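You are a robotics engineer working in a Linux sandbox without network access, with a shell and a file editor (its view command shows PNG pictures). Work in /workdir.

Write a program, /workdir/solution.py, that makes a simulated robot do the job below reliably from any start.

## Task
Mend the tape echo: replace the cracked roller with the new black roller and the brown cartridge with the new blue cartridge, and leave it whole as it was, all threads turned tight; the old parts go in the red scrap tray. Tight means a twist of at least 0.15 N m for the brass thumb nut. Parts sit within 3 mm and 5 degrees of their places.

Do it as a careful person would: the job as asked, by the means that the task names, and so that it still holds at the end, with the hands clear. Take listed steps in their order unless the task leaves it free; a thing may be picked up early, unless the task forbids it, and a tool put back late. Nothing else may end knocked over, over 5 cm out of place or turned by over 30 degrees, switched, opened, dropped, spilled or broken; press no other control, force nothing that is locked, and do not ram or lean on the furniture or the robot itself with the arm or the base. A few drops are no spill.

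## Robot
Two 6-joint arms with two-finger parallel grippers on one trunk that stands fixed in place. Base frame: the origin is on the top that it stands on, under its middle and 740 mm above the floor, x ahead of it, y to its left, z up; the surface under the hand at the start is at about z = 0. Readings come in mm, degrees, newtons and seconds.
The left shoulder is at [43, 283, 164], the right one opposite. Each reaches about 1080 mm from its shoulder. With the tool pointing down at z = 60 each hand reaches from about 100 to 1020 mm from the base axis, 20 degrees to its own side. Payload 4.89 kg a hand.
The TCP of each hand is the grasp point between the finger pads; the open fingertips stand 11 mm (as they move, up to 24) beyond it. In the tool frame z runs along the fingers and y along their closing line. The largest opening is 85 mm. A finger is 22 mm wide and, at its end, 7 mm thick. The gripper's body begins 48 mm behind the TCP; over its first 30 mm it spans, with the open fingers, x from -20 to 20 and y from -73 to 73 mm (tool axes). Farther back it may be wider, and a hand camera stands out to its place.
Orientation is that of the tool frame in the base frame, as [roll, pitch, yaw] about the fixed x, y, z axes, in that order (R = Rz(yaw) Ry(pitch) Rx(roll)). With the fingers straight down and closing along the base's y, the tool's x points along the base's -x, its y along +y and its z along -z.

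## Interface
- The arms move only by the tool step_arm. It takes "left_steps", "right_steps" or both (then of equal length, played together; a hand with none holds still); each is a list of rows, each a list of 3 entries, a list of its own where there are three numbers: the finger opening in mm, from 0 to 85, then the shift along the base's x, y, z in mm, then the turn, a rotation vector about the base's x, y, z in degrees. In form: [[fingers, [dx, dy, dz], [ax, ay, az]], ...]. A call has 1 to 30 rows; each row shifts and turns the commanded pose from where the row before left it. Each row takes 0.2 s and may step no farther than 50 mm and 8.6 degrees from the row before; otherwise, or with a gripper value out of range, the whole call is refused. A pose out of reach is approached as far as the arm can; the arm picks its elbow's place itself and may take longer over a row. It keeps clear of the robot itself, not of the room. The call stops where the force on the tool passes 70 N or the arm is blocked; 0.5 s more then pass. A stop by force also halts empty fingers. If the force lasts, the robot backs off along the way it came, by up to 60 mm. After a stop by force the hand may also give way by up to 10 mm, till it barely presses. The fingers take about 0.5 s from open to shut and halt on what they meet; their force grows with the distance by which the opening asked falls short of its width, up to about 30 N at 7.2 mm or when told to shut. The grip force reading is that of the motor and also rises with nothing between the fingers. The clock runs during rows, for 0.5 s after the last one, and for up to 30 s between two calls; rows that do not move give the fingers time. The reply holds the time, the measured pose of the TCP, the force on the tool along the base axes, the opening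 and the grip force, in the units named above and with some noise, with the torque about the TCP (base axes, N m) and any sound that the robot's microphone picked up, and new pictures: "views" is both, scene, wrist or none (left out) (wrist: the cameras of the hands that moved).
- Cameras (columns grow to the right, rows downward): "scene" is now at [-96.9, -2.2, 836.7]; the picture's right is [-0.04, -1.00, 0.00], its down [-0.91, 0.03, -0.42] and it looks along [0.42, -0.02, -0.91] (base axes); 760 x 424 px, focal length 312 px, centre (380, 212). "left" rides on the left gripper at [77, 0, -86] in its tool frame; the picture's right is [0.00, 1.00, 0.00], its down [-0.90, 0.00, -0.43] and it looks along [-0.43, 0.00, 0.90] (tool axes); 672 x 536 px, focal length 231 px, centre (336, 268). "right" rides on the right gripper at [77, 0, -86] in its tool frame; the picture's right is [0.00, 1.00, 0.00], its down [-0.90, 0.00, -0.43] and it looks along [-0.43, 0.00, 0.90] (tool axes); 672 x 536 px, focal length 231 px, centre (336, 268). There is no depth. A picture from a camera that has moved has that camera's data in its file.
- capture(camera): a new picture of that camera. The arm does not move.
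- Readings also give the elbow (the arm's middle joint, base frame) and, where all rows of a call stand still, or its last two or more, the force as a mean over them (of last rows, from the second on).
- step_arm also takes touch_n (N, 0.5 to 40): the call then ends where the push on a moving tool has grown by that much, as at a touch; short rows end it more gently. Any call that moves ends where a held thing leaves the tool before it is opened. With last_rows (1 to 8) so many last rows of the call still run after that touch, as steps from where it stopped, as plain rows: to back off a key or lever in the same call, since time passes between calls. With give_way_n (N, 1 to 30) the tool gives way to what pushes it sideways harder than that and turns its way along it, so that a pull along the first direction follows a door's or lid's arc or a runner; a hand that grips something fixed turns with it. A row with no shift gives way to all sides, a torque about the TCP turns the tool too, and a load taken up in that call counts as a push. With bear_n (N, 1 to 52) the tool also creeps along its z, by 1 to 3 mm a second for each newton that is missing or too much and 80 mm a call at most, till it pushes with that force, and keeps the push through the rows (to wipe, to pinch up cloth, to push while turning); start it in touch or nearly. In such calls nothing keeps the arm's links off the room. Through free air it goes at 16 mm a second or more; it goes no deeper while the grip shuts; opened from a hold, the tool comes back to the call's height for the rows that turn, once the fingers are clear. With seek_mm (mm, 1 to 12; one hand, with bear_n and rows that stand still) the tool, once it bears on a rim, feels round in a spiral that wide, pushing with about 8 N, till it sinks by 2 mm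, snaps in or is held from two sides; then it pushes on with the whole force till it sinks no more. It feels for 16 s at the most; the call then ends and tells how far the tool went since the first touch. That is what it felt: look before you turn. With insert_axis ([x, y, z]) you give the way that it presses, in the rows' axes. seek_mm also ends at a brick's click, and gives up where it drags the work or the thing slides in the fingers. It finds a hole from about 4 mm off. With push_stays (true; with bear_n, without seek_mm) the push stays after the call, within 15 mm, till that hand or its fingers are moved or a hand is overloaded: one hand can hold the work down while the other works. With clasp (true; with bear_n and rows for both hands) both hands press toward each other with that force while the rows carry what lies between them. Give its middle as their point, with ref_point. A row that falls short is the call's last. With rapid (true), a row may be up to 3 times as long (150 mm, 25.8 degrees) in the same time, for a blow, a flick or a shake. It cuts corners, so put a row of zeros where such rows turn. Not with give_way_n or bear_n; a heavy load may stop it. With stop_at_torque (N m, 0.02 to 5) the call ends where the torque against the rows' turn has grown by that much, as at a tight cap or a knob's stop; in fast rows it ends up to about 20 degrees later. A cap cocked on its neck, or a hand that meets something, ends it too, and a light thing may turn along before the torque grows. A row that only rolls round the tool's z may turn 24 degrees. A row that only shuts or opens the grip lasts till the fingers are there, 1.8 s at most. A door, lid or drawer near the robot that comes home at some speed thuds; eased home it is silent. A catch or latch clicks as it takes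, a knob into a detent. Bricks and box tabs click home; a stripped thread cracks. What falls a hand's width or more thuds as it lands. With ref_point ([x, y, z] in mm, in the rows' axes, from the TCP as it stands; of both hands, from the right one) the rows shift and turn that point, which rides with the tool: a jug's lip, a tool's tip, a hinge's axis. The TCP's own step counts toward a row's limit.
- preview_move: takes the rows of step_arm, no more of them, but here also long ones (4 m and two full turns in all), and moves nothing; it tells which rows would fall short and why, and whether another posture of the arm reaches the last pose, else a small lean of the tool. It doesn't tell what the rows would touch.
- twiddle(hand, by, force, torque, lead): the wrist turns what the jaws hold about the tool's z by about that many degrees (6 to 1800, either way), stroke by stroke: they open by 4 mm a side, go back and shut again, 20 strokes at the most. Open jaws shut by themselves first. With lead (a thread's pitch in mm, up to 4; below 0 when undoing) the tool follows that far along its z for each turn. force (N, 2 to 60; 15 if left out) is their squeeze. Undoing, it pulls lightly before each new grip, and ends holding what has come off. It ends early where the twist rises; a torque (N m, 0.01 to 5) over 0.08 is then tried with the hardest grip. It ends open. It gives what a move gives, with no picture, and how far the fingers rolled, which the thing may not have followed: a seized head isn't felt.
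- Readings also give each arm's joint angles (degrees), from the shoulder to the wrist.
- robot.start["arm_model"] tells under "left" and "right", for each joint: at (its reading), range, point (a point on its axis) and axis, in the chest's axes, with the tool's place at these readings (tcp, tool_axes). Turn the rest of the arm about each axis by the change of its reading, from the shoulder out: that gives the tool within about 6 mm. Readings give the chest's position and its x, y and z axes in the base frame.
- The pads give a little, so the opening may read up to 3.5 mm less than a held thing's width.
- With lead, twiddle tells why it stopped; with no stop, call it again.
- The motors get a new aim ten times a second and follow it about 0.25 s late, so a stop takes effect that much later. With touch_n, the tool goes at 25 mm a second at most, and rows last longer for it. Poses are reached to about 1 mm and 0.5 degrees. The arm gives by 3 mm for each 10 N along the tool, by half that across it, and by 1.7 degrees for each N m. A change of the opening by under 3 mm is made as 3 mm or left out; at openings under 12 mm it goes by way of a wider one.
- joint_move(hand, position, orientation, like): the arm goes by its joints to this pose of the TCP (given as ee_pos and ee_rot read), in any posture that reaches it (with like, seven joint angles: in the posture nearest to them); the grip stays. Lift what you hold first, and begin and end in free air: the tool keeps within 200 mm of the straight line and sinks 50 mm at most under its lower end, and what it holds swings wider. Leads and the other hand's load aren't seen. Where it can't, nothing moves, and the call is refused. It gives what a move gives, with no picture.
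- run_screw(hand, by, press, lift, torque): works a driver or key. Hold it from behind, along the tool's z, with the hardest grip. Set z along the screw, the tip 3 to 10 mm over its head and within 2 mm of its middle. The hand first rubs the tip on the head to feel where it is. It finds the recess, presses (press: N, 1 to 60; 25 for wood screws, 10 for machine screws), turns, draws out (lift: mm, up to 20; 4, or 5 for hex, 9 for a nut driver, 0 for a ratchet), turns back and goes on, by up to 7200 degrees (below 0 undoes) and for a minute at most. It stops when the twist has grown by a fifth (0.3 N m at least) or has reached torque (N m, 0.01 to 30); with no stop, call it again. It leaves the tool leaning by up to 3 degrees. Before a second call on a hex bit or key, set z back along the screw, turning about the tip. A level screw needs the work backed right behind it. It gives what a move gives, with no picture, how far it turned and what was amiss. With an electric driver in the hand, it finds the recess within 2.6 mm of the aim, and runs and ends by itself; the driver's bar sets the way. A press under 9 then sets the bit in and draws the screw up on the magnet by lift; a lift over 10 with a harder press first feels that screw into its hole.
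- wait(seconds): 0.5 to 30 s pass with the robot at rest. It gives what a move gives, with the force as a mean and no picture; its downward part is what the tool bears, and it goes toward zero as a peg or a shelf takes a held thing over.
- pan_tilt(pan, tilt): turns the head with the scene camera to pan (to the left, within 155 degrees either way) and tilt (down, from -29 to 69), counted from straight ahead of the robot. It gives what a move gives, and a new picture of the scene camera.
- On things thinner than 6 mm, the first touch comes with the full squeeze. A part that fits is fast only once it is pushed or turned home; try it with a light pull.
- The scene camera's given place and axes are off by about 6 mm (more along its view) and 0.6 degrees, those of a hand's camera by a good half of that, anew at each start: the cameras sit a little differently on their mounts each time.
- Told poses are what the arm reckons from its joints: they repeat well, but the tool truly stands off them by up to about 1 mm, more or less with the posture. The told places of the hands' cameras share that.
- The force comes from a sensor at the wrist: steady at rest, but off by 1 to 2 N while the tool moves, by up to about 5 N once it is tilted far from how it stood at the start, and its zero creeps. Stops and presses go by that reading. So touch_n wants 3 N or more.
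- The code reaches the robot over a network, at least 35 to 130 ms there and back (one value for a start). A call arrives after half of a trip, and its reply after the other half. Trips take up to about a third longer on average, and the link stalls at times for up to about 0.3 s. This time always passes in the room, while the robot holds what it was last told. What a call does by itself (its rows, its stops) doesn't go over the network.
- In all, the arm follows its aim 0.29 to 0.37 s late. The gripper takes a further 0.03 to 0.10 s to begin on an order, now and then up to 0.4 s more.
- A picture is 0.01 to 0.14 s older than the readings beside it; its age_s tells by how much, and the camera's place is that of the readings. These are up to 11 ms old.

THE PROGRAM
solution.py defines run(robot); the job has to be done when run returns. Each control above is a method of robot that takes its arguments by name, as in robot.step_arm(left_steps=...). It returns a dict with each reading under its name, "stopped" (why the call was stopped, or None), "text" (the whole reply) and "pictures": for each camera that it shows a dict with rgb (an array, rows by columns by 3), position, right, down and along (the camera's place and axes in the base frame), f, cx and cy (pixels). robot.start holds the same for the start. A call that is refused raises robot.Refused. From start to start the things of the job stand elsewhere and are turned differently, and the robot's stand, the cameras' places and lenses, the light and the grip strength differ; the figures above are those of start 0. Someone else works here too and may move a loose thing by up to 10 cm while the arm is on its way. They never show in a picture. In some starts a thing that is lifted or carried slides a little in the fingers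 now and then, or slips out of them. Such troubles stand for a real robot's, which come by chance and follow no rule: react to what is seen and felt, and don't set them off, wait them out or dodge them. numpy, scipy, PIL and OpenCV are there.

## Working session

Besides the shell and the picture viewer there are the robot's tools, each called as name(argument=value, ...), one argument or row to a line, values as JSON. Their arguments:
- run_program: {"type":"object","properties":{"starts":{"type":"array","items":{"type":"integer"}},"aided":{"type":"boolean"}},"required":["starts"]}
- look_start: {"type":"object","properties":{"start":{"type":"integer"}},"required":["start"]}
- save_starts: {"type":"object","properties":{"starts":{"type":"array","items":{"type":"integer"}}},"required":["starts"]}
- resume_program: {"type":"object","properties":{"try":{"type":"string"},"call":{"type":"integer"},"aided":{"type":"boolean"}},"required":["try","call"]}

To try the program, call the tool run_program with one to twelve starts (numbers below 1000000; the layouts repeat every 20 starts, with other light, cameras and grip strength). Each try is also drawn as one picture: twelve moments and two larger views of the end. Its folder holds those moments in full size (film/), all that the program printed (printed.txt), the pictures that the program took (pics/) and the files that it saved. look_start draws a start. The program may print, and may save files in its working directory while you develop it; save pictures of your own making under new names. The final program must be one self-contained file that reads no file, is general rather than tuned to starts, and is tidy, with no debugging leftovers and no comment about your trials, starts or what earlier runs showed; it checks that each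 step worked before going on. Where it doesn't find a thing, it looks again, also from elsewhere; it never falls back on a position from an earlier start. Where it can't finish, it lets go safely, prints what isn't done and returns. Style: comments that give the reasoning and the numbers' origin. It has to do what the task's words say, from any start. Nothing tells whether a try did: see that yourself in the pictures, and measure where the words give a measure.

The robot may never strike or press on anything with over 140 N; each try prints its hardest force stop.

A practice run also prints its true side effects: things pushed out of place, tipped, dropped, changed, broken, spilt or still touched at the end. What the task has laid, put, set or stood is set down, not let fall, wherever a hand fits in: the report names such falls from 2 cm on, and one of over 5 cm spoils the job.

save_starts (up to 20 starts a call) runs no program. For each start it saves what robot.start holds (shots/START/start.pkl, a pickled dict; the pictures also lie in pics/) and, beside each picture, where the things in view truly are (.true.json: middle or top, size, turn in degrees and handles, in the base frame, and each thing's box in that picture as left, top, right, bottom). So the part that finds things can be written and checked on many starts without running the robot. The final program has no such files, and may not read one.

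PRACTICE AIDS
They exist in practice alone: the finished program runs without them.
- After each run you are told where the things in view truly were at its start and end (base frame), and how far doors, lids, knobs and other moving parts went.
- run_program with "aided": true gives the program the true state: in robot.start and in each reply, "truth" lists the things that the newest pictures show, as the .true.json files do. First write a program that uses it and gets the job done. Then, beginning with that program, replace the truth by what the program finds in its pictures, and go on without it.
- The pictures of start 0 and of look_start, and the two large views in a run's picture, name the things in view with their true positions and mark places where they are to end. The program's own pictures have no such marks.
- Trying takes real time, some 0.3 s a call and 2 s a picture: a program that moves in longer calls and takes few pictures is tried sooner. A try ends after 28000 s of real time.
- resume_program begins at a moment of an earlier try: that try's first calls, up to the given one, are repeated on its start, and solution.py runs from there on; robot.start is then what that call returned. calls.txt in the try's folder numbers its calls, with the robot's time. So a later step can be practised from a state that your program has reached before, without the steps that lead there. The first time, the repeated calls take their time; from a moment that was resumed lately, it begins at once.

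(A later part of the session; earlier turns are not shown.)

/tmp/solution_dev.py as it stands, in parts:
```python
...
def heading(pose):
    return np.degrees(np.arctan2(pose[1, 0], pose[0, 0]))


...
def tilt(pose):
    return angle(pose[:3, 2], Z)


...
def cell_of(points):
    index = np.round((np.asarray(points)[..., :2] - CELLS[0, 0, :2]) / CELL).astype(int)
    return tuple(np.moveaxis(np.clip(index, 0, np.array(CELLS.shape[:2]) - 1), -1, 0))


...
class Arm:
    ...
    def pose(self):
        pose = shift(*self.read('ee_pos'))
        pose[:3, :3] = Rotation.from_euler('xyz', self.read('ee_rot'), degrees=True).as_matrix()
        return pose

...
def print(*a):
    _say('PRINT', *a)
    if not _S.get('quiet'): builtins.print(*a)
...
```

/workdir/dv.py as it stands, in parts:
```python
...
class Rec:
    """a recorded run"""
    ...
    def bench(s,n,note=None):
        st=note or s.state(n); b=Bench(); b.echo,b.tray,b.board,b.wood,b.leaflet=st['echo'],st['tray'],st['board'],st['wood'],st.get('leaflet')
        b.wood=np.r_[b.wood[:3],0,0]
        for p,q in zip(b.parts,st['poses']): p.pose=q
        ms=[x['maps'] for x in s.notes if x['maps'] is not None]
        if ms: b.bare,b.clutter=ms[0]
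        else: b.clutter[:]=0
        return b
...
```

```bash
cd /workdir && cat src/c_models.py src/f_bench.py
```

```text
# ---------------------------------------------------------------------------------------------
# The tape echo. Its frame lies on the table under its middle: x to the back, y to the left.
# All measures (mm) were taken from calibrated pictures of the device and its parts.
# ---------------------------------------------------------------------------------------------

DECK = 80.
CONTROLS = [np.array([-54.9, y, DECK]) for y in (0, -45, -90)]
ECHO = boxes((-90, 90, -135, 135, 0, DECK), (-65, -45, -100, 10, DECK, 92),  # body, controls
             (25, 31, 82, 88, DECK, 130), (25, 31, -88, -82, DECK, 130),  # studs
             (9, 13, -40, -36, DECK, 105), (24, 30, -41, -35, DECK, 96),  # roller post, capstan
             (51, 63, -66, -10, DECK, 96),  # tape heads
             *[(28 + s * 34, 28 + s * 36.5, 3.6, 60.4, DECK, 88) for s in (1, -1)],  # cartridge brackets
             *[(28 + s * 12, 28 + s * 34, y, y + 2.6, DECK, 88) for s in (1, -1) for y in (3.6, 57.8)])
TRAY_FLOOR = 4.
TRAY = boxes((-60, 60, -75, 75, 0, TRAY_FLOOR), *[(s * 56, s * 60, -75, 75, 0, 25) for s in (1, -1)],
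             *[(-60, 60, s * 71, s * 75, 0, 25) for s in (1, -1)])
BOARD = boxes((-50, 50, -75, 75, 0, 8))
# The leaflet is an A3 sheet that leans back by 30 degrees; its frame lies at the middle of its foot.
LEAFLET = boxes(*[(x, 195, -210, 210, 0, min(265, (x + 20) * np.sqrt(3))) for x in range(0, 160, 20)])
LEAFLET_FACE = turn(Y, -60)


def deck_edges(eye):
    """What is printed or fixed on the deck and shows with the cover on or off."""
    found = [rectangle(DECK * Z, 82, 126.8, LIGHT, 5, 4)]
    for place in CONTROLS:
        found += [circle(place, 13.3, STRIPE, 32, 0.3), cylinder(eye, place + 2.6 * Z, 9.25, 8, DARK, 24)]
    return np.vstack(found)


def tray_edges(eye):
    """The foot of the walls that face the eye, and the rim of the others."""
    rim, foot = (rectangle(z * Z, 58.3, 73.4, ANY, 6, 8) for z in (24.8, 3))
    facing = ((eye - rim[:, :3]) * rim[:, 6:9]).sum(1) > 0.1 * eye[2]
    return np.vstack([rim[~facing], foot[facing]])


def board_edges(eye):
    return rectangle(8 * Z, 50, 75, LIGHT, 6, 3)


def leaflet_edges(eye):
    """The sheet's outline, the lines between its panels and the frame in the last one."""
    found = [rectangle(159 * X, 149, 210, ANY, 12), rectangle(np.array([73, -149, 0]), 32, 45, DARK, 12),
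             segment((148, -200, 0), (148, 200, 0), X, ANY, 12)]
    return np.vstack(found + [segment((20, y, 0), (278, y, 0), Y, STRIPE, 12, 1.) for y in (-100, 0, 100)])


def placed(model, pose):
    """A model's edges in the frame in which it has this pose."""
    def edges(eye):
        rows = model(carry(inv(pose), eye))
        rows[:, :9] = (rows[:, :9].reshape(-1, 3) @ pose[:3, :3].T).reshape(-1, 9)
        rows[:, :3] += pose[:3, 3]
        return rows
    return edges


def joined(*models):
    return lambda eye: np.vstack([model(eye) for model in models])


# ---------------------------------------------------------------------------------------------
# The loose parts. A part's frame lies where the pads pinch it, with the echo's axes when seated.
# ---------------------------------------------------------------------------------------------


def nut_edges(eye):
    """A knurled wheel with a bore, and a hub underneath."""
    found = [cylinder(eye, ORIGIN, 12.9, 9.1, ANY, 40, crease=True)]
    if eye[2] > 30:
        found.append(circle(4.55 * Z, 2.6, ANY, 10))
    if eye[2] < -30:
        found.append(circle(-8.15 * Z, 2.6, ANY, 10))
    return np.vstack(found)


def cap_edges(eye):
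    found = [cylinder(eye, ORIGIN, 8, 10, ANY, 32, crease=True)]
    if eye[2] < -30:
        found.append(circle(-5 * Z, 2.6, DARK, 12))
    return np.vstack(found)


def roller_edges(eye, is_black):
    """A tyre round a brass bush. The perished one is tan, and no darker than the table."""
    found = [cylinder(eye, ORIGIN, 12.3, 13, DARK if is_black else ANY, 40, crease=not is_black)]
    if abs(eye[2]) > 30:
        found.append(circle(6.5 * np.sign(eye[2]) * Z, 6.2, ANY, 16))
    return np.vstack(found)


def cartridge_edges(eye):
    """A rounded box with two labels and a reel on top."""
    found = [block(eye, ORIGIN, (33.2, 25.5, 10), ANY, 3, 4.6)]
    if eye[2] > 30:
        found += [rectangle(np.array([x, 0, 10]), 2.8, 19.1, LIGHT, 4, 0.8) for x in (-25.7, 25.7)]
        found.append(circle(10 * Z, 15.4, DARK, 24))
    return np.vstack(found)


def cover_marks(eye):
    """The cover's mushroom knob and the eight slots in its lid."""
    found = [cylinder(eye, ORIGIN, 10.7, 9.8, DARK, 32)]
    for y in (-52, -44, -36, -28, 28, 36, 44, 52):
        found += [segment((-27, y, -11.5), (27, y, -11.5), Y, STRIPE, 4, 1.),
                  samples(np.array([[-29.9, y, -11.5], [29.9, y, -11.5]]), Y, [-X, X], DARK)]
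    return np.vstack(found)


def cover_edges(eye):
    outline = block(eye, -29.4 * Z, (50, 100, 18), ANY, 8)
    return np.vstack([outline, cover_marks(eye)]) if eye[2] > 10 else outline


# A paint tells a part's pixels by their tint against the table's wood (see View.tint), by their
# shade (how much darker they are than what lies round them) and by how odd their hue is there.
def brass(red, yellow, light, shade, odd):
    glaring = (yellow < -0.33) & (light > 0.25)
    return ((yellow > 0.45) & (red < 0.25)) | glaring


def scarlet(red, yellow, light, shade, odd):
    return (red > 0.35) & (yellow < 0.2)


def blue(red, yellow, light, shade, odd):
    return (yellow < -0.42) & (red < -0.3) & (light < 0.3)


def black(red, yellow, light, shade, odd):
    return (light < -0.45) & (shade > 0.45) & (red + yellow < -0.05)


def brown(red, yellow, light, shade, odd):
    return ((shade > 0.18) | (odd > 0.14)) & (red > -0.1) & (red < 0.28) & (yellow > -0.1) & (yellow < 0.3)


def wood(red, yellow, light, shade, odd):
    return (abs(red) < 0.13) & (abs(yellow) < 0.15) & (light > -0.9)


def tan(*tint):
    return brown(*tint) | wood(*tint)


def bush(red, yellow, light, shade, odd):
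    """The brass in a roller's bore: it lies in shade, so it is duller than a nut."""
    return brass(red, yellow, light, shade, odd) | ((yellow - red > 0.2) & (odd > 0.16))


class Kind:
    """What all parts of one make have in common."""

    def __init__(self, edges, paint, shape, width, depth, is_round=True, two_sided=False):
        self.edges, self.paint, self.shape = edges, paint, boxes(*shape)
        # The paints by which it is spotted, and how wide their patches are. Tan is much like the table.
        self.marks = [(bush, 12), (brown, width)] if paint is tan else [(paint, width)]
        self.width = width  # between the pads
        self.depth = depth  # how far below the part's origin the fingertips go
        self.is_round, self.two_sided = is_round, two_sided
        self.foot = -self.shape[:, 0, 2].min()
        self.points = hull_points(self.shape, 12)
        if is_round:
            flat = self.points[:, :2]
            flat[:] = unit(flat) * abs(flat).max(1, keepdims=True)

    def attitudes(self):
        """Ways to lie from which an edge fit reaches any other, the likely ones first."""
        if self.is_round:
            leaning = [turn(Z, yaw) @ turn(Y, tilt) for tilt in (35, 90) for yaw in range(0, 360, 45)]
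            return [np.eye(4), turn(Y, 180)] + leaning
        faces = np.eye(4), turn(Y, 180), turn(X, 90), turn(Y, 90)
        return [turn(Z, yaw) @ face for face in faces for yaw in range(0, 180, 15)]

    def grip(self, spin=0., pitch=0., depth=None, side=0.):
        """The tool's pose in the part's frame; without pitch it comes straight from above."""
        reach = fingertip(self.span(spin)) - (self.depth if depth is None else depth)
        return turn(Z, spin) @ turn(Y, pitch) @ shift(side, 0, reach) @ DOWN

    def span(self, spin):
        """The width between the pads; only a cartridge is wider one way than the other."""
        return 2 * self.shape[0, 1, 0] if abs(wrap(spin, 180)) > 45 else self.width


NUT = Kind(nut_edges, brass, [(-13, 13, -13, 13, -4.6, 4.6), (-6, 6, -6, 6, -8.15, 0)], 26, 5.8)
CAP = Kind(cap_edges, scarlet, [(-8, 8, -8, 8, -5, 5.5)], 16, 3.8)
ROLLERS = [Kind(functools.partial(roller_edges, is_black=paint is black), paint,
                [(-12.3, 12.3, -12.3, 12.3, -6.5, 6.5)], 24, 4.8, two_sided=True) for paint in (tan, black)]
CARTRIDGES = [Kind(cartridge_edges, paint, [(-33, 33, -25, 25, -10, 10)], 50, 3, is_round=False)
              for paint in (brown, blue)]
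COVER = Kind(cover_edges, black, [(-10.7, 10.7, -10.7, 10.7, -5, 5), (-50, 50, -100, 100, -47.4, -11.4)],
             21, 8.5, is_round=False)


class Part:
    """One loose part: its place on the echo, and where it was last seen (None if unknown)."""

    def __init__(self, name, kind, seat):
        self.name, self.kind, self.seat, self.pose = name, kind, shift(*seat), None


# ---------------------------------------------------------------------------------------------
# The bench: what stands where on the table
# ---------------------------------------------------------------------------------------------

CELL = 4.  # mm; the maps cover all that the working arm can reach in front of the robot
CELLS = np.stack(np.meshgrid(np.arange(0, 900, CELL), np.arange(-700, 800, CELL), [0.], indexing='ij'), -1)[:, :, 0]


def cell_of(points):
    index = np.round((np.asarray(points)[..., :2] - CELLS[0, 0, :2]) / CELL).astype(int)
    return tuple(np.moveaxis(np.clip(index, 0, np.array(CELLS.shape[:2]) - 1), -1, 0))


def disc(radius):
    size = 2 * int(np.ceil(radius / CELL)) + 1
    return cv2.getStructuringElement(cv2.MORPH_ELLIPSE, (size, size))


def height_map(solids):
    """The highest of the solids over each cell."""
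    corners = [carry(pose, list(itertools.product(*box.T))) for pose, shape in solids for box in shape]
    heights = np.zeros(CELLS.shape[:2], np.float32)
    for box in sorted(corners, key=lambda box: box[:, 2].max()):
        cv2.fillConvexPoly(heights, cv2.convexHull(np.c_[cell_of(box)[::-1]].astype(np.int32)), box[:, 2].max())
    return heights


def seen_from_above(view, layer, z, solids=()):
    """A layer of a picture laid out on the map at height z, and the cells that are in view."""
    points = CELLS + z * Z
    return view.pick(layer, view.project(points)), view.sees(points.reshape(-1, 3), solids).reshape(CELLS.shape[:2])


def likely_rectangles(layers, half_x, half_y):
    """Poses on the map of rectangles along whose sides the (layer, seen) pairs step up inward; the best first.

    The steps are capped and the strongest side is left out, so that four faint sides beat a glaring edge.
    """
    slopes, found = [], []
    for layer, seen in layers:
        slope = np.dstack([cv2.Sobel(layer, cv2.CV_32F, *order, ksize=5) / 32 for order in ((0, 1), (1, 0))])
        slope = np.nan_to_num(slope) * cv2.erode(seen.astype(np.uint8), disc(8))[..., None]
        slopes.append(slope - cv2.blur(slope, (9, 9)))  # glare and shadows slope gently
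    rim = rectangle(ORIGIN, half_x, half_y, ANY, 2)
    for yaw in range(-90, 90, 4):
        sides, frame = [], turn(Z, yaw)
        for out in (X, -X, Y, -Y):
            side, kernel = carry(frame, rim[rim[:, 6:9] @ out > 0.5, :3]), np.zeros((61, 61), np.float32)
            np.add.at(kernel, tuple(np.round(side[:, :2].T / CELL + 30).astype(int)), 1 / len(side))
            steps = sum(np.clip(slope @ carry(frame, -out)[:2], -0.25, 0.25) for slope in slopes)
            sides.append(cv2.filter2D(steps.astype(np.float32), -1, kernel))
        fits = np.sum(sides, axis=0) - np.max(sides, axis=0)
        peaks = np.argwhere((fits == cv2.dilate(fits, np.ones((7, 7)))) & (fits > 0.7 * fits.max()))
        found += [(fits[i, j], yaw, i, j) for i, j in peaks]
    return [standing(CELLS[i, j], yaw) for _, yaw, i, j in sorted(found, reverse=True)[:10]]


FLAT = [6, 6, 0.01, 0.01, 0.01, 5]  # slack of a thing that stands on the table
SHIFTED = [6, 6, 6, 1, 1, 5]  # of a part whose attitude is taken as known
FREE = [5, 5, 5, 12, 12, 10]  # of a part that may lie any way
CERTAIN, LIKELY = 0.78, 0.6  # likenesses


class Bench:
    def __init__(self):
        self.echo = self.tray = self.board = self.leaflet = None
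        self.nuts = [Part(f'{side} thumb nut', NUT, (28, y, 124.15)) for side, y in (('left', 85), ('right', -85))]
        self.cover, self.cap = Part('cover', COVER, (28, 0, 127.4)), Part('red cap', CAP, (11, -38, 102))
        self.rollers = [Part(name, kind, (11, -38, 89.5))
                        for name, kind in zip(('cracked roller', 'new roller'), ROLLERS)]
        self.cartridges = [Part(name, kind, (28, 32, 90))
                           for name, kind in zip(('brown cartridge', 'blue cartridge'), CARTRIDGES)]
        self.parts = [*self.nuts, self.cover, self.cap, *self.rollers, *self.cartridges]
        self.wood = np.zeros(5)  # the table's tint
        self.bare = np.zeros(CELLS.shape[:2], bool)  # where the table is known to be empty
        self.clutter = np.full(CELLS.shape[:2], 280, np.float32)  # how high unknown things may stand

    def seat(self, part):
        return self.echo @ part.seat

    def offset(self, part):
        """How far a part lies from its seat: sideways, upward and in degrees."""
        off = inv(self.seat(part)) @ part.pose
        spin = 0 if part.kind.is_round else abs(wrap(heading(off), 180))
        return norm(off[:2, 3]), off[2, 3], max(tilt(off), spin)

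    def loose(self, but=None):
        """The solids of the parts."""
        return [(part.pose, part.kind.shape) for part in self.parts if part is not but and part.pose is not None]

    def supports(self, but=None):
        """The solids that a part can rest on."""
        fixed = [(self.echo, ECHO), (self.tray, TRAY), (self.board, BOARD)]
        return [solid for solid in fixed if solid[0] is not None] + self.loose(but)

    def solids(self, but=None):
        return self.supports(but) + ([] if self.leaflet is None else [(self.leaflet, LEAFLET)])

    def heights(self, but=None):
        return np.maximum(height_map(self.solids(but)), self.clutter)

    def painted(self, view, paint):
        if paint not in view.masks:
            view.masks[paint] = paint(*np.moveaxis(view.tint - self.wood, 2, 0)).astype(np.float32)
        return view.masks[paint]

    def spots(self, view, paint, width):
        """The middles of the patches in a picture that have this paint and about this width."""
        mask = cv2.morphologyEx(self.painted(view, paint).astype(np.uint8), cv2.MORPH_CLOSE, np.ones((3, 3)))
        _, _, stats, middles = cv2.connectedComponentsWithStats(mask)
        found = []
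        for area, middle in zip(stats[1:, cv2.CC_STAT_AREA], middles[1:]):
            depth = carry(inv(view.pose), view.at_height(middle, 10))[2]
            if area > 5 and 0.12 < area * (depth / view.f / width) ** 2 < 6:
                found.append(middle)
        return found

    def read_wood(self, views):
        """Bare wood makes up most of what lies within easy reach."""
        near = (abs(CELLS[..., 0] - 300) < 150) & (abs(CELLS[..., 1]) < 550)
        tints = [tint[seen & near] for tint, seen in (seen_from_above(view, view.tint[..., :3], 0) for view in views)]
        self.wood[:3] = np.median(np.vstack(tints), axis=0)

    def find_echo(self, views):
        """Two brass spots as far apart as the studs suggest a pose; the edges decide."""
        best = 0.3, None
        left, right = (nut.seat[:3, 3] for nut in self.nuts)
        for view in views:
            spots = [view.at_height(spot, left[2]) for spot in self.spots(view, brass, NUT.width)]
            for a, b in itertools.permutations(spots, 2):
                if abs(norm(a - b) - norm(left - right)) < 12:
                    yaw = np.degrees(np.arctan2(*(a - b)[1::-1])) - 90
                    guess = standing((a + b) / 2, yaw) @ shift(*-(left + right) / 2)
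                    pose, found = self.fit_closed_echo([view], guess, FLAT, (5, 4, 3, 2, 2))
                    best = max(best, (found, pose), key=lambda pair: pair[0])
        self.echo = best[1]
        return self.echo is not None

    def fit_closed_echo(self, views, guess, slack, reaches, mount_slack=None):
        model = joined(deck_edges, placed(cover_marks, self.cover.seat))
        lid = [(guess @ self.cover.seat, COVER.shape[1:])]
        return fit(views, model, guess, slack, reaches, lid, mount_slack)

    def fit_echo_and_mount(self, views):
        """How well the closed echo fits, its pose, and the camera's seat on the hand.

        The cover's slots repeat every 8 mm, so a poor fit is begun again that far to each side.
        """
        best = 0, self.echo, np.eye(4)
        for step in sorted(itertools.product(range(-16, 17, 8), repeat=2), key=norm) if len(views) > 2 else ():
            for view in views:
                view.pose = view.told
            echo, found = self.fit_closed_echo(views, self.echo @ shift(*step), [6, 6, 1, 0.01, 0.01, 2],
                                               (12, 10, 8, 6, 4, 3, 2, 2, 1.5, 1.5), [4, 4, 4, 1, 1, 1])
            best = max(best, (found, echo, inv(views[0].told) @ views[0].pose), key=lambda result: result[0])
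            if found > 0.82:
                break
        return best

    def find_rectangle(self, views, layer_of, shape, model):
        """The pose of a flat thing that stands out in a layer of the pictures, or None."""
        best, (half_x, half_y, height) = (0.45, None), shape[:, 1].max(0)
        layers = [seen_from_above(view, layer_of(view), height, self.solids()) for view in views]
        for guess in likely_rectangles(layers, half_x, half_y) if views else ():
            pose, found = fit(views, model, guess, FLAT, (6, 4, 3, 2, 2), self.solids())
            best = max(best, (found, pose), key=lambda pair: pair[0])
        return best[1]

    def find_tray(self, views):
        self.tray = None
        self.tray = self.find_rectangle(views, lambda view: self.painted(view, scarlet), TRAY, tray_edges)
        return self.tray is not None

    def find_board(self, views):
        """The board is wood too, but paler and less red than the table; other hues are left out."""
        def paleness(view):
            red, yellow, light = np.moveaxis(view.tint - self.wood, 2, 0)[:3]
            return np.where((abs(red) < 0.3) & (abs(yellow) < 0.25), light - red, np.nan).astype(np.float32)

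        self.board = None
        self.board = self.find_rectangle(views, paleness, BOARD, board_edges)

    def find_leaflet(self, views):
        """Its picture of the blue cartridge suggests a pose; the edges decide."""
        best, model, picture = (0.3, None), placed(leaflet_edges, LEAFLET_FACE), carry(LEAFLET_FACE, (215, 48, 0))
        for view in views:
            for spot, yaw in itertools.product(self.spots(view, blue, 50), range(-30, 31, 6)):
                guess = standing(view.at_height(spot, picture[2]), yaw) @ shift(*-picture)
                pose, found = fit(views, model, guess, [10, 10, 2, 0.01, 0.01, 4], (6, 4, 3, 2))
                best = max(best, (found, pose), key=lambda pair: pair[0])
        self.leaflet = best[1]

    def map_table(self, views):
        """Mark the bare table, and how high the rest may stand.

        Glare and shadows move with the camera, so one picture with wood in it clears a cell.
        A small strange patch is a part, a large one a heap of cloth or, if that was not
        found, the leaflet.
        """
        bare, seen = np.zeros((2, *CELLS.shape[:2]), bool)
        for view in views:
            is_wood, in_view = seen_from_above(view, self.painted(view, wood), 0, self.solids())
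            bare, seen = bare | (in_view & (is_wood > 0.5)), seen | in_view
        known = cv2.dilate((height_map(self.solids()) > 0).astype(np.uint8), disc(14)) > 0
        strange = seen & ~bare & ~known & (CELLS[..., 0] > 200)
        strange = cv2.morphologyEx(strange.astype(np.uint8), cv2.MORPH_OPEN, disc(8))
        strange = cv2.morphologyEx(strange, cv2.MORPH_CLOSE, disc(16))
        _, patches, stats, _ = cv2.connectedComponentsWithStats(strange)
        small = stats[patches, cv2.CC_STAT_AREA] * CELL ** 2 < 85 ** 2
        self.clutter = (strange * np.where(small, 25, 280 if self.leaflet is None else 70)).astype(np.float32)
        self.bare = bare & (strange == 0)
        if self.leaflet is not None:  # the table ends behind it, and the floor is wood too
            self.bare &= carry(inv(self.leaflet), CELLS)[..., 0] < 190

    def paint_share(self, views, part, paint, points):
        """For each row of points on a part, how many show the paint in the pictures that see them."""
        flat, painted, seen = points.reshape(-1, 3), 0, 0
        for view in views:
            in_view = view.sees(flat, self.solids(part))
            painted += in_view * view.pick(self.painted(view, paint), view.project(points)).ravel()
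            seen += in_view
        painted, seen = (count.reshape(points.shape[:2]).sum(1) for count in (painted, seen))
        return painted / np.maximum(seen, 1.5 * points.shape[1])

    def suspects(self, views, part, near):
        """Points where a part might rest, going by its paint; the likeliest first."""
        kind, found = part.kind, []
        ground = height_map(self.supports(part))
        highest = cv2.dilate(ground, disc(100 if kind is COVER else kind.width / 2)) + kind.foot + 16
        on_table = cv2.dilate((self.bare | (ground > 0)).astype(np.uint8), disc(44)) > 0
        decoys = [other.pose[:3, 3] for other in self.parts if other.pose is not None and other is not part]
        decoys += list(carry(self.echo, CONTROLS))
        for view, (paint, width) in itertools.product(views, kind.marks):
            patch = circle(ORIGIN, 0.36 * width, ANY, 10)[:, :3]
            for spot in self.spots(view, paint, width):
                points = np.array([view.at_height(spot, z) for z in np.arange(kind.foot - 2, 200, 3)])
                cells = cell_of(points)
                points = points[on_table[cells] & (points[:, 2] < highest[cells]) & view.sees(points, self.solids(part))]
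                if len(points):
                    shares = self.paint_share(views, part, paint, points[:, None] + patch)
                    best = points[shares > shares.max() - 0.02].mean(0)
                    on_cloth = self.clutter[cell_of(best)] > 25
                    doubt = norm((best - near)[:2]) / 600 + 0.5 * on_cloth + 0.4 * (paint is not kind.marks[0][0])
                    found.append((shares.max() - doubt, best))
        chosen = []
        for _, point in sorted(found, key=lambda pair: -pair[0]):
            if all(norm((point - other)[:2]) > 14 for other in chosen + decoys):
                chosen.append(point)
        return chosen

    def refit(self, views, part, guess, slack, reaches=(5, 4, 3, 2, 2, 1.5)):
        """Fit a part to the pictures. Returns how like it they are, by edges and paint, and the pose."""
        kind = part.kind
        pose, found = fit(views, kind.edges, guess, slack, reaches, self.solids(part))
        core = carry(pose, 0.7 * kind.points[norm(kind.points, axis=1) < kind.width])
        return found * min(1, 0.3 + 2.5 * self.paint_share(views, part, kind.paint, core[None])[0]), pose

    def can_lie(self, part, pose):
        """A part neither floats, nor sinks into the table, nor takes the place of another."""
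        points = carry(pose, part.kind.points)
        others = [(other.pose, other.kind.shape) for other in self.parts
                  if other.pose is not None and other is not part and COVER not in (other.kind, part.kind)]
        rests = (points[:, 2] - self.clutter[cell_of(points)]).min() < 13 or clearance(points, self.supports(part)) < 8
        return rests and points[:, 2].min() > -6 and clearance(carry(pose, 0.5 * part.kind.points), others) > 0

    def floor(self, pose):
        """The height of the flat surface under a pose: the deck, the board, the tray's floor or the table."""
        for frame, shape, z in ((self.echo, ECHO, DECK), (self.board, BOARD, 8), (self.tray, TRAY, TRAY_FLOOR)):
            if frame is not None and (abs(carry(inv(frame), pose[:3, 3])[:2]) < shape[:, 1, :2].max(0)).all():
                return z
        return 0

    def dropped(self, part, pose):
        """The pose moved up or down till the part stands on that surface."""
        return raised(pose, self.floor(pose) - carry(pose, part.kind.points)[:, 2].min())

    def settle(self, views, part, guess):
        """Fit a part freely; if it comes out nearly level, lying flat on what is under it is the likelier."""
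        likeness, pose = self.refit(views, part, guess, FREE)
        if part.kind.two_sided and tilt(pose) > 90:
            pose = pose @ turn(X, 180)
        if min(tilt(pose), 180 - tilt(pose)) < 16:
            level = shift(*pose[:3, 3]) @ inv(tipped(pose[:3, 2] * np.sign(pose[2, 2]))) @ shift(*-pose[:3, 3]) @ pose
            down = self.dropped(part, level)
            level, play = (down, 0.3) if down[2, 3] < DECK and norm(down - level) < 3 else (level, 4)
            flat = self.refit(views, part, level, [4, 4, play, 0.01, 0.01, 4], (3, 2, 2, 1.5))
            if flat[0] > likeness - 0.07:
                likeness, pose = flat
        return likeness * (1 if self.can_lie(part, pose) else 0.4), pose

    def identify(self, views, part, guess):
        """The likeness and pose of a part near the guess: as guessed, on its seat, or lying any way."""
        kind = part.kind
        steps = [np.array([x, y, 0]) * kind.width / 4.5 for x in (0, -1, 1) for y in (0, -1, 1)]

        def likeliest(poses, slack, count):
            """Shifting a pose without tilting it finds the part from farther off than a free fit does."""
            fits = [self.refit(views, part, pose, slack, (kind.width / 4, kind.width / 6, 3, 2)) for pose in poses]
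            return [pose for _, pose in sorted(fits, key=lambda pair: -pair[0])[:count]]

        def starts():
            yield guess
            if norm((self.seat(part) - guess)[:2, 3]) < 20:
                yield from (raised(self.seat(part), up) for up in (0, 5))
            for point in self.suspects(views, part, guess[:3, 3])[:3] + [guess[:3, 3]]:
                flat = [standing(point + step, heading(guess)) for step in steps]
                yield from likeliest([self.dropped(part, pose) for pose in flat], FLAT, 1)
                yield from likeliest([shift(*point) @ attitude for attitude in kind.attitudes()], SHIFTED, 6)
            middle = best[1][:3, 3]  # by now a better middle than the paint gives
            for step in steps[:5:4] + steps[8:]:
                yield from likeliest([shift(*middle + step) @ attitude for attitude in kind.attitudes()], SHIFTED, 4)

        best = 0, guess
        for start in starts():
            likeness, pose = self.settle(views, part, start)
            if tilt(pose) > 90 and likeness > 0.3:  # a bare outline fits either way up
                upright = self.settle(views, part, pose @ turn(X, 180))
                likeness, pose = upright if upright[0] > likeness - 0.1 else (likeness, pose)
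            best = max(best, (likeness, pose), key=lambda pair: pair[0])
            if best[0] > CERTAIN:
                break
        return best
```

```bash
cd /workdir && cat dv.py ed.py sb.sh lg.sh; python3 chk.py runs/032_* 2>&1 | cut -c1-220; ./sb.sh 032_start136 6 3 | cut -c1-200 | head -80
```

```text
"""offline helpers"""
import pickle,glob,sys,os
for _f in sorted(glob.glob('/workdir/src/[a-y]_*.py')): exec(compile(open(_f).read(),_f,'exec'))
np.set_printoptions(precision=2,suppress=True,linewidth=170)
def load(f): return pickle.load(open(f if f.endswith('pkl') else f+'.pkl','rb'))
def tool(r,h):
    T=shift(*r[h+'_ee_pos']); T[:3,:3]=Rotation.from_euler('xyz',r[h+'_ee_rot'],degrees=True).as_matrix(); return T
def oldview(f,mount=np.eye(4)):
    d=load(f); r=d['read']; bl=[]
    for h in ('left','right'):
        if norm(d['pic']['position']-r[h+'_ee_pos'])<130: bl=[(tool(r,h),hand_shape(r[h+'_width']))]
    v=View(d['pic'],mount,bl); v.truth=d['truth']; v.read=r; v.name=f; return v
def tr(truth,name): return [t for t in truth if name in t['name'] and 'centre' in t]
def echo_true(truth):
    t=tr(truth,'green tape')[0]; return standing(t['centre'][:2]+[0],t['yaw']+90)
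def draw(view,model,pose,solids=(),sc=3,crop=None,reach=2,im=None):
    if im is None: im=cv2.resize((255*(np.clip(view.rgb,0,255)[...,::-1]/255)**.8).astype('u1'),None,fx=sc,fy=sc,interpolation=cv2.INTER_CUBIC)
    rows,off,con,gain=match(view,model,pose,reach,solids); px=view.project(carry(pose,rows[:,:3]))
    for p,o,c in zip(px,off,con):
        ok=c>EDGE_SEEN and abs(o)<1
        cv2.circle(im,tuple(np.round((p+.5)*sc-.5).astype(int).tolist()),1,(0,255,0) if ok else (255,0,255),-1)
    if crop:
        c=np.round(view.project(pose[:3,3])*sc).astype(int); im=cv2.getRectSubPix(im,(crop,crop),(float(c[0]),float(c[1])))
    return im[::-1,::-1].copy()
def sheet(ims,cols,out='/workdir/v/a.png'):
    H=max(i.shape[0] for i in ims); W=max(i.shape[1] for i in ims)
    ims=[cv2.copyMakeBorder(i,0,H-i.shape[0],0,W-i.shape[1],0) for i in ims]
    while len(ims)%cols: ims.append(ims[0]*0)
    cv2.imwrite(out,np.vstack([np.hstack(ims[i:i+cols]) for i in range(0,len(ims),cols)]))
def label(im,s): cv2.putText(im,s,(3,14),0,.45,(0,255,255),1); return im
def refine(sets,make,par,fixed=(),iters=8,reaches=None,verbose=True):
    """sets: list of dict(views,pose,slack,mslack,solids(fn)); make(par)->model. Joint fit of the model's numbers."""
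    keys=[k for k in par if k not in fixed]; n=len(keys)
    for it in range(iters):
        reach=(reaches or [4,3,3,2,2,2,1.5,1.5,1.5,1.5])[it]
        A=np.eye(n)/9; b=np.zeros(n); model=make(par); rs=[]
        for S in sets:
            sol=S.get('solids',lambda P:[])
            S['pose'],S['q']=fit(S['views'],model,S['pose'],S['slack'],(reach,)*2,sol(S['pose']),S.get('mslack'))
            pose=S['pose']; N=np.zeros((n+12,n+12)); N[n:,n:]=np.diag(1/np.r_[S['slack'],S.get('mslack') or [1e-4]*6]**2); g=np.zeros(n+12)
            for v in S['views']:
                eye=carry(inv(pose),v.eye); base=model(eye); vis=v.sees(carry(pose,base[:,:3]),sol(pose))
                rows,off,con,gain=match(v,model,pose,reach,sol(pose)); tc=inv(v.pose)@pose; own=gain@tc[:3,:3]; J=[]
                if not len(rows): continue
                for k in keys:
                    m=make({**par,k:par[k]+1e-4})(eye)
                    J.append((((m-base)[vis,:3]/1e-4)*own).sum(1) if m.shape==base.shape else 0*off)
                J=np.c_[np.clip(np.array(J).T,-50,50),own,np.radians(np.cross(rows[:,:3],own)),-gain,-np.radians(np.cross(carry(tc,rows[:,:3]),gain))]
                w=np.clip(con/EDGE_SEEN-.5,0,1)/(1+(off/(.4*reach))**2); N+=J.T*w@J; g+=J.T*w@off; rs.append(off[con>EDGE_SEEN])
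            K=N[:n,n:]@inv(N[n:,n:]); A+=N[:n,:n]-K@N[n:,:n]; b+=g[:n]-K@g[n:]
        d=np.linalg.solve(A,b); par={**par,**{k:par[k]+x for k,x in zip(keys,d)}}
    if verbose: print({k:round(float(x),2) for k,x in par.items()},'median |res|',np.median(abs(np.concatenate(rs))).round(3))
    return par
def note(*a): pass
class Rec:
    """a recorded run"""
    def __init__(s,run):
        s.dir='/workdir/runs/'+run; s.calls=[]; s.notes=[]; f=open(s.dir+'/rec.pkl','rb')
        while True:
            try: e=pickle.load(f)
            except Exception: break
            if e[0]=='note': s.notes.append({**e[1],**e[2]})
            else: s.calls.append(e)
        s.caps=[i for i,c in enumerate(s.calls) if c[0]=='capture']
        s.files=dict(zip(s.caps,[f for f in sorted(glob.glob(s.dir+'/pics/*_left.png'),key=lambda f:int(os.path.basename(f).split('_')[0])) if '/000_' not in f]))
    def reply(s,n):
        while 'left_ee_pos' not in s.calls[n][2]: n-=1
        return s.calls[n][2]
    def state(s,n): return ([x for x in s.notes if x['n']>=n] or s.notes[-1:])[0]
    def view(s,n,mount=None):
        r=s.reply(n); pic=dict(s.calls[n][2]['pictures']['left'],rgb=cv2.imread(s.files[n])[...,::-1])
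        v=View(pic,s.state(n)['mount'] if mount is None else mount,[(tool(r,'left'),hand_shape(r['left_width']))]); v.truth=s.calls[n][2].get('truth'); v.tool=tool(r,'left'); v.n=n; return v
    def last(s,n,k): return [s.view(i) for i in [c for c in s.caps if c<=n][-k:]]
    def bench(s,n,note=None):
        st=note or s.state(n); b=Bench(); b.echo,b.tray,b.board,b.wood,b.leaflet=st['echo'],st['tray'],st['board'],st['wood'],st.get('leaflet')
        b.wood=np.r_[b.wood[:3],0,0]
        for p,q in zip(b.parts,st['poses']): p.pose=q
        ms=[x['maps'] for x in s.notes if x['maps'] is not None]
        if ms: b.bare,b.clutter=ms[0]
        else: b.clutter[:]=0
        return b
def part_of(b,name): return [p for p in b.parts if p.name==name][0]
"""tiny edit helpers"""
def sub(f,old,new,n=1):
    p='/workdir/src/'+f; s=open(p).read(); assert old in s,(f,old[:60]); open(p,'w').write(s.replace(old,new) if n==0 else s.replace(old,new,n))
def between(f,a,b,new):
    p='/workdir/src/'+f; s=open(p).read(); i=s.index(a); j=len(s) if b is None else s.index(b,i+1); open(p,'w').write(s[:i]+new+s[j:])
#!/bin/bash
# sb.sh run before after: log round each setback
for n in $(awk '/^PRINT (Trying|Stopped)/{print c} {n=($1=="*")?$2:$1; if(n+0>0)c=n+0}' runs/$1/log.txt); do echo "== $1 @$n"; ./lg.sh $1 $((n-${2:-8})) $((n+${3:-10})) | grep -v " pv\| echo echo\| w 8[45]\.[0-9] $" | cut -c1-150; done
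#!/bin/bash
# lg.sh run [from to]: compact log
sed -e 's/stopped in row \([0-9]*\) (left hand): /R\1 /' -e 's/the force on the tool changed by as much as was asked.*/TOUCH/' -e 's/\[-\?1\(80\.0\|79\.[0-9]\), -\?0\.[0-9], \([-0-9.]*\)\]/y\2/' -e 's/, /,/g' -e 's/preview left hand would fall short: row [0-9,]* (row/pv/' -e 's/; short by.*//' -e 's/  */ /g' -e 's/ tilt 0.0//' /workdir/runs/$1/log.txt | awk -v a=${2:-0} -v b=${3:-99999} '{n=($1=="*")?$2:$1; if(n+0>0) c=n+0; p=($2=="pv"); if(c>=a&&c<=b&&!(p&&q)) print; q=p}' | cut -c1-170
100  roll 0.1/0/t0 cap 0.1/-0/t0 cart 0.2/0/t0 cove 1.3/0/t0 nutL 132.2/-110/t90 nutR 130.1/-115/t0 | pop snap
101  roll 0.5/0/t0 cap 1.0/-0/t0 cart 0.5/0/t0 cove 1.3/0/t0 nutL 1.0/0/t0 nutR 0.3/0/t0 | pop snap 0.22+ 0.35+ 0.22+ 0.35-
102  roll 0.4/0/t0 cap 0.4/-0/t0 cart 0.4/0/t0 cove 1.0/0/t0 nutL 1.2/0/t0 nutR 0.6/0/t0 | pop snap 0.22+ 0.35+ 0.22+ 0.35+
103  roll 1.1/0/t0 cap 0.5/-0/t0 cart 0.6/0/t0 cove 1.5/0/t0 nutL 0.7/0/t0 nutR 0.6/0/t0 | pop snap 0.22+ 0.35+ 0.22+ 0.35+
108  roll 0.6/0/t0 cap 0.3/-0/t0 cart 0.3/0/t0 cove 0.9/0/t0 nutL 0.5/0/t0 nutR 0.9/0/t0 | pop snap 0.22+ 0.35+ 0.22+ 0.35+
109  roll 0.9/0/t0 cap 0.5/-0/t0 cart 0.9/0/t0 cove 1.0/0/t0 nutL 0.1/0/t0 nutR 0.1/0/t0 | pop snap 0.22+ 0.35+ 0.22+ 0.35+
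115  roll 0.7/-0/t0 cap 0.6/-1/t0 cart 0.6/-0/t0 cove 0.6/-0/t0 nutL 0.7/-0/t0 nutR 0.3/-0/t0 | pop snap 0.22+ 0.35+ 0.22+ 0.35+
118  roll 0.9/0/t0 cap 0.4/-0/t0 cart 0.8/0/t0 cove 1.1/0/t0 nutL 0.7/0/t0 nutR 0.7/0/t0 | pop snap 0.22+ 0.35+ 0.22+ 0.35+
119  roll 1.4/0/t0 cap 0.7/-0/t0 cart 0.7/0/t0 cove 0.5/0/t0 nutL 0.7/0/t0 nutR 0.7/0/t0 | pop snap 0.22+ 0.35+ 0.22+ 0.35+
133  roll 0.6/0/t0 cap 1.2/-0/t0 cart 0.8/0/t0 cove 0.5/0/t0 nutL 0.6/0/t0 nutR 120.3/-115/t0 | pop snap 0.22+ 0.35+
136  roll 1.2/0/t0 cap 0.8/-0/t0 cart 0.8/0/t0 cove 1.1/0/t0 nutL 0.6/0/t0 nutR 0.7/0/t0 | pop snap 0.22+ 0.35+ 0.22+ 0.35+
137  roll 1.1/0/t0 cap 0.6/-0/t0 cart 0.6/0/t0 cove 0.2/0/t0 nutL 0.5/0/t0 nutR 1.0/0/t0 | pop snap 0.22+ 0.35+ 0.22+ 0.35-
== 032_start136 @269
 * 263 confirm new roller 0.45 [194.4 260.3 14.1] yaw -0.0 | err [ 0.4 0.3 -0.9] t0 y-3.0
264 t436 step 3 [197.1,256.8,35.8] [179.8,-9.8,135.4] F [-0.6,-0.5,1.0] w 24.3 
 * 265 hold new roller 0.86 [194.9 260. 12.7] tilt 0.7 yaw -44.6 | err [ 0.9 -0. -2.3] t0 y-3.0 [ 0.39 0.63 -1.4 -0.07 0.75 0. ]
266 t438 step 4 touch_n=25.0 [196.8,257.1,50.4] [179.8,-9.8,135.4] F [0.1,-0.3,-0.2] w 24.3 
269 t440 step 15 [263.4,320.8,70.3] [-179.8,-9.6,142.5] F [-0.4,-0.6,0.4] w 0.0 R7 the held thing left the tool; the commanded pose is now the 
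PRINT Trying again: R7 the held thing left the tool; the commanded pose is now the measured one.
270 t442 step 3 [263.5,320.9,70.3] [-179.9,-9.6,142.5] F [-0.4,-0.7,0.6] w 12.2 
272 t443 step 4 [267.7,317.4,100.0] [-179.9,-9.6,142.5] F [0.6,-0.6,0.4] w 12.2 
== 032_start136 @445
439 t635 step 4 [300.2,324.1,66.9] y-180.0 F [-0.4,-0.4,0.7] w 28.2 
 * 445 inspect red cap 0.90 [302.4 324.1 2.5] tilt 2.1 yaw 0.0 | err [ 1.5 0.1 -3. ] t0 y-90.0
PRINT Trying again: the red cap does not stay upright.
== 032_start136 @563
557 t753 step 4 [300.3,324.6,67.0] y180.0 F [0.0,-0.5,0.6] w 28.2 
 * 563 inspect red cap 0.87 [303.9 324.3 2.9] tilt 1.4 yaw 0.0 | err [ 0.9 0.3 -2.6] t0 y-90.0
PRINT Trying again: the red cap does not stay upright.
== 032_start136 @674
668 t882 step 9 touch_n=6 [447.8,596.4,28.5] y89.9 F [0.0,-0.5,0.8] w 64.0 
 * 669 confirm blue cartridge 0.83 [447.8 596.4 9.7] yaw 90.2 | err [ 0.8 0.4 -0.3] t0 y0.0
670 t884 step 3 [447.8,596.4,28.8] y89.9 F [0.3,-0.4,3.3] w 49.9 
 * 671 hold blue cartridge 0.84 [448.9 595.9 8.8] tilt 0.4 yaw -89.9 | err [ 0.9 -0.1 -1.2] t0 y0.0 [ 0.5 0.96 -0.9 0.16 0.3 -0.12]
672 t886 step 4 touch_n=20 [447.7,595.8,42.5] y89.9 F [0.3,-0.7,0.4] w 49.9 
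674 t888 step 30 [425.7,548.4,111.2] y98.4 F [0.1,-0.4,0.6] w 0.0 R6 the held thing left the tool; the commanded pose is now the 
PRINT Trying again: R6 the held thing left the tool; the commanded pose is now the measured one.
675 t889 step 3 [425.8,548.3,111.2] y98.4 F [0.4,-0.5,0.5] w 12.2 
677 t890 step 3 [425.0,547.9,141.0] y98.4 F [0.4,-0.7,0.0] w 12.2 
```

```bash
cd /workdir && ./lg.sh 032_start136 290 470 | grep -v " pv" | grep "\*\|PRINT" | cut -c1-150 | head -50; python3 - <<'E'
from dv import *
r=Rec('032_start136')
n=445
b=r.bench(n)
print('echo',b.echo[:3,3],heading(b.echo))
for p in b.parts: print(p.name,None if p.pose is None else (p.pose[:3,3].round(1),round(tilt(p.pose),1),round(heading(p.pose),1)))
print('board',b.board[:3,3],heading(b.board),'tray',b.tray[:3,3])
print('clutter at cap',b.clutter[cell_of(b.cap.pose[:3,3])])
E
```

```text
 * 291 confirm new roller 0.63 [231.2 293. 14.3] yaw -37.4 | err [ 0.2 0. -0.7] t0 y-9.0
 * 293 hold new roller 0.82 [231.6 293.7 13.6] tilt 2.0 yaw -37.3 | err [ 0.6 -0.3 -1.4] t0 y-8.0 [-0.08 0.24 -0.67 -0.01 2.04 -0. ]
 * 306 inspect new roller 0.97 [328.7 388.1 6.2] yaw -29.9 | err [ 0.7 0.1 -0.8] t0 y-1.0
 * 310 confirm new roller 0.95 [328.3 388.5 6.2] yaw -29.9 | err [ 0.3 0.5 -0.8] t0 y-1.0
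 * 313 confirm new roller 0.80 [328.3 388.1 6.2] yaw -29.9 | err [ 0.3 0.1 -0.8] t0 y-1.0
 * 315 hold new roller 0.94 [329.2 388.7 4.6] tilt 2.0 yaw 2.3 | err [ 1.2 -0.3 -2.4] t0 y0.0 [ 0.88 -0.05 -1.61 0.01 1.98 -0. ]
 * 319 hold new roller 0.95 [197.5 8.1 120.4] tilt 0.6 yaw 2.3 | err [ 1.5 0.1 -2.6] t0 y0.0 [ 1.58 0. -2.51 0.04 0.56 -0. ]
 * 319 echo echo 0.93 [184. 45.6 -0.6] yaw 2.5 | err [ 1. -0.4 -0.6] t0 y-88.0 [-0.01 0.09 -0. -0. -0. -0.01]
 * 321 insert new roller 0.25 [196.1 7.8 89.1] yaw 2.3 | err [ 0.1 -0.2 -33.9] t0 y0.0
 * 329 inspect new roller 0.97 [196.3 7.9 88.5] yaw 2.3 | err [ 0.3 -0.1 -1.5] t0 y0.0
 * 329 echo echo 0.95 [184. 45.5 -0.6] yaw 2.5 | err [ 1. -0.5 -0.6] t0 y-88.0 [-0.01 -0.06 -0. -0. -0. 0.01]
 * 329 seated new roller 0.00 [196.3 7.9 88.5] yaw 2.3 | err [ 0.3 -0.1 -1.5] t0 y0.0 [ 0.3 -0.43 0.02]
 * 329 done fit the new roller 
 * 335 inspect red cap 0.86 [304.8 323.6 2.1] tilt 1.8 yaw -0.1 | err [ 1.9 -0.4 -3.4] t0 y-90.0
 * 339 confirm red cap 0.97 [305. 324.1 2.1] tilt 1.8 yaw -0.1 | err [ 2. 0.1 -3.4] t0 y-90.0
 * 342 confirm red cap 0.69 [305.4 324.1 2.1] tilt 1.8 yaw -0.1 | err [ 2.4 0.1 -3.4] t0 y-90.0
 * 344 hold red cap 0.63 [305.8 324.2 1.3] tilt 1.9 yaw 0.1 | err [ 2.8 0.2 -4.2] t0 y-90.0 [ 0.47 0.01 -0.79 -0.02 0.12 0. ]
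 * 357 inspect red cap 0.84 [303.5 323.8 2.2] tilt 1.8 yaw 0.0 | err [ 1.6 -0.2 -3.3] t0 y-90.0
 * 361 confirm red cap 0.95 [303.9 323.9 2.2] tilt 1.8 yaw 0.0 | err [ 1.9 -0.1 -3.3] t0 y-90.0
 * 364 confirm red cap 0.64 [304.2 324.2 2.2] tilt 1.8 yaw 0.0 | err [ 2.2 0.2 -3.3] t0 y-90.0
 * 366 hold red cap 0.63 [304.8 323.9 1.2] tilt 1.8 yaw 0.1 | err [ 2.8 -0.1 -4.3] t0 y-90.0 [ 0.63 0.16 -1.01 -0.02 0.08 0. ]
 * 379 inspect red cap 0.85 [302.4 324.2 2.6] tilt 1.9 yaw 0.0 | err [ 1.4 0.2 -2.9] t0 y-90.0
 * 383 confirm red cap 0.89 [303.1 324.6 2.6] tilt 1.9 yaw 0.0 | err [ 2.1 0.6 -2.9] t0 y-90.0
 * 386 confirm red cap 0.71 [303. 324.4 2.6] tilt 1.9 yaw 0.0 | err [ 2.1 0.3 -2.9] t0 y-90.0
 * 388 hold red cap 0.68 [303.6 324.2 1.8] tilt 1.9 yaw 0.1 | err [ 2.6 0.2 -3.7] t0 y-90.0 [ 0.59 0.07 -0.76 -0.05 0.1 0. ]
 * 401 inspect red cap 0.88 [303.3 323.9 2.3] tilt 1.7 yaw 0.0 | err [ 1.3 -0.1 -3.2] t0 y-90.0
 * 405 confirm red cap 0.96 [303.1 324.1 2.3] tilt 1.7 yaw 0.0 | err [ 1.1 0. -3.2] t0 y-90.0
 * 408 confirm red cap 0.70 [303.8 324.1 2.3] tilt 1.7 yaw 0.0 | err [ 1.9 0. -3.2] t0 y-90.0
 * 410 hold red cap 0.65 [304.8 323.8 1.4] tilt 1.8 yaw 0.0 | err [ 2.8 -0.2 -4.1] t0 y-90.0 [ 0.92 0.09 -0.81 0.02 0.1 -0. ]
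 * 423 inspect red cap 0.87 [303.4 323.9 2.1] tilt 2.5 yaw 0.0 | err [ 1.5 -0.1 -3.4] t0 y-90.0
 * 427 confirm red cap 0.92 [303.7 324.1 2.1] tilt 2.5 yaw 0.0 | err [ 1.7 0.1 -3.4] t0 y-90.0
 * 430 confirm red cap 0.63 [304.2 324.2 2.1] tilt 2.5 yaw 0.0 | err [ 2.2 0.2 -3.4] t0 y-90.0
 * 432 hold red cap 0.61 [304.6 323.7 1.5] tilt 2.6 yaw 0.1 | err [ 2.6 -0.3 -4. ] t0 y-90.0 [ 0.42 -0.09 -0.54 -0.02 0.08 -0. ]
 * 445 inspect red cap 0.90 [302.4 324.1 2.5] tilt 2.1 yaw 0.0 | err [ 1.5 0.1 -3. ] t0 y-90.0
PRINT Trying again: the red cap does not stay upright.
 * 453 inspect red cap 0.85 [302.4 324.1 2.7] tilt 1.6 yaw 0.0 | err [ 1.5 0.1 -2.8] t0 y-90.0
 * 457 confirm red cap 0.97 [302.5 324.1 2.7] tilt 1.6 yaw 0.0 | err [ 1.6 0.1 -2.8] t0 y-90.0
 * 460 confirm red cap 0.75 [302.6 324.1 2.7] tilt 1.6 yaw 0.0 | err [ 1.6 0.1 -2.8] t0 y-90.0
 * 462 hold red cap 0.59 [303. 323.6 2.5] tilt 1.6 yaw 0.0 | err [ 2. 0.6 -3. ] t0 y-90.0 [ 0.38 0.24 -0.17 -0.04 0.06 -0. ]
echo [183.98  45.51  -0.63] 2.4822113153929473
left thumb nut (array([328.6, 276.2,   8. ]), np.float64(0.0), np.float64(0.1))
right thumb nut (array([472.6, 307.9,   8.2]), np.float64(0.0), np.float64(14.9))
cover (array([328.1, 540.1,  46.8]), np.float64(0.0), np.float64(19.6))
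red cap (array([303.6, 324.2,   2.1]), np.float64(0.3), np.float64(-0.0))
cracked roller (array([ 199.4, -171.8,   10.3]), np.float64(0.0), np.float64(0.0))
new roller (array([196.3,   7.9,  88.5]), np.float64(0.0), np.float64(2.3))
brown cartridge (array([210.6,  78.7,  89.4]), np.float64(0.0), np.float64(2.5))
blue cartridge (array([215.4, 354.7,  17.6]), np.float64(0.0), np.float64(-105.9))
board [218.77 285.05  -0.  ] 11.377972603872719 tray [ 222.97 -209.99    0.  ]
clutter at cap 280.0
```

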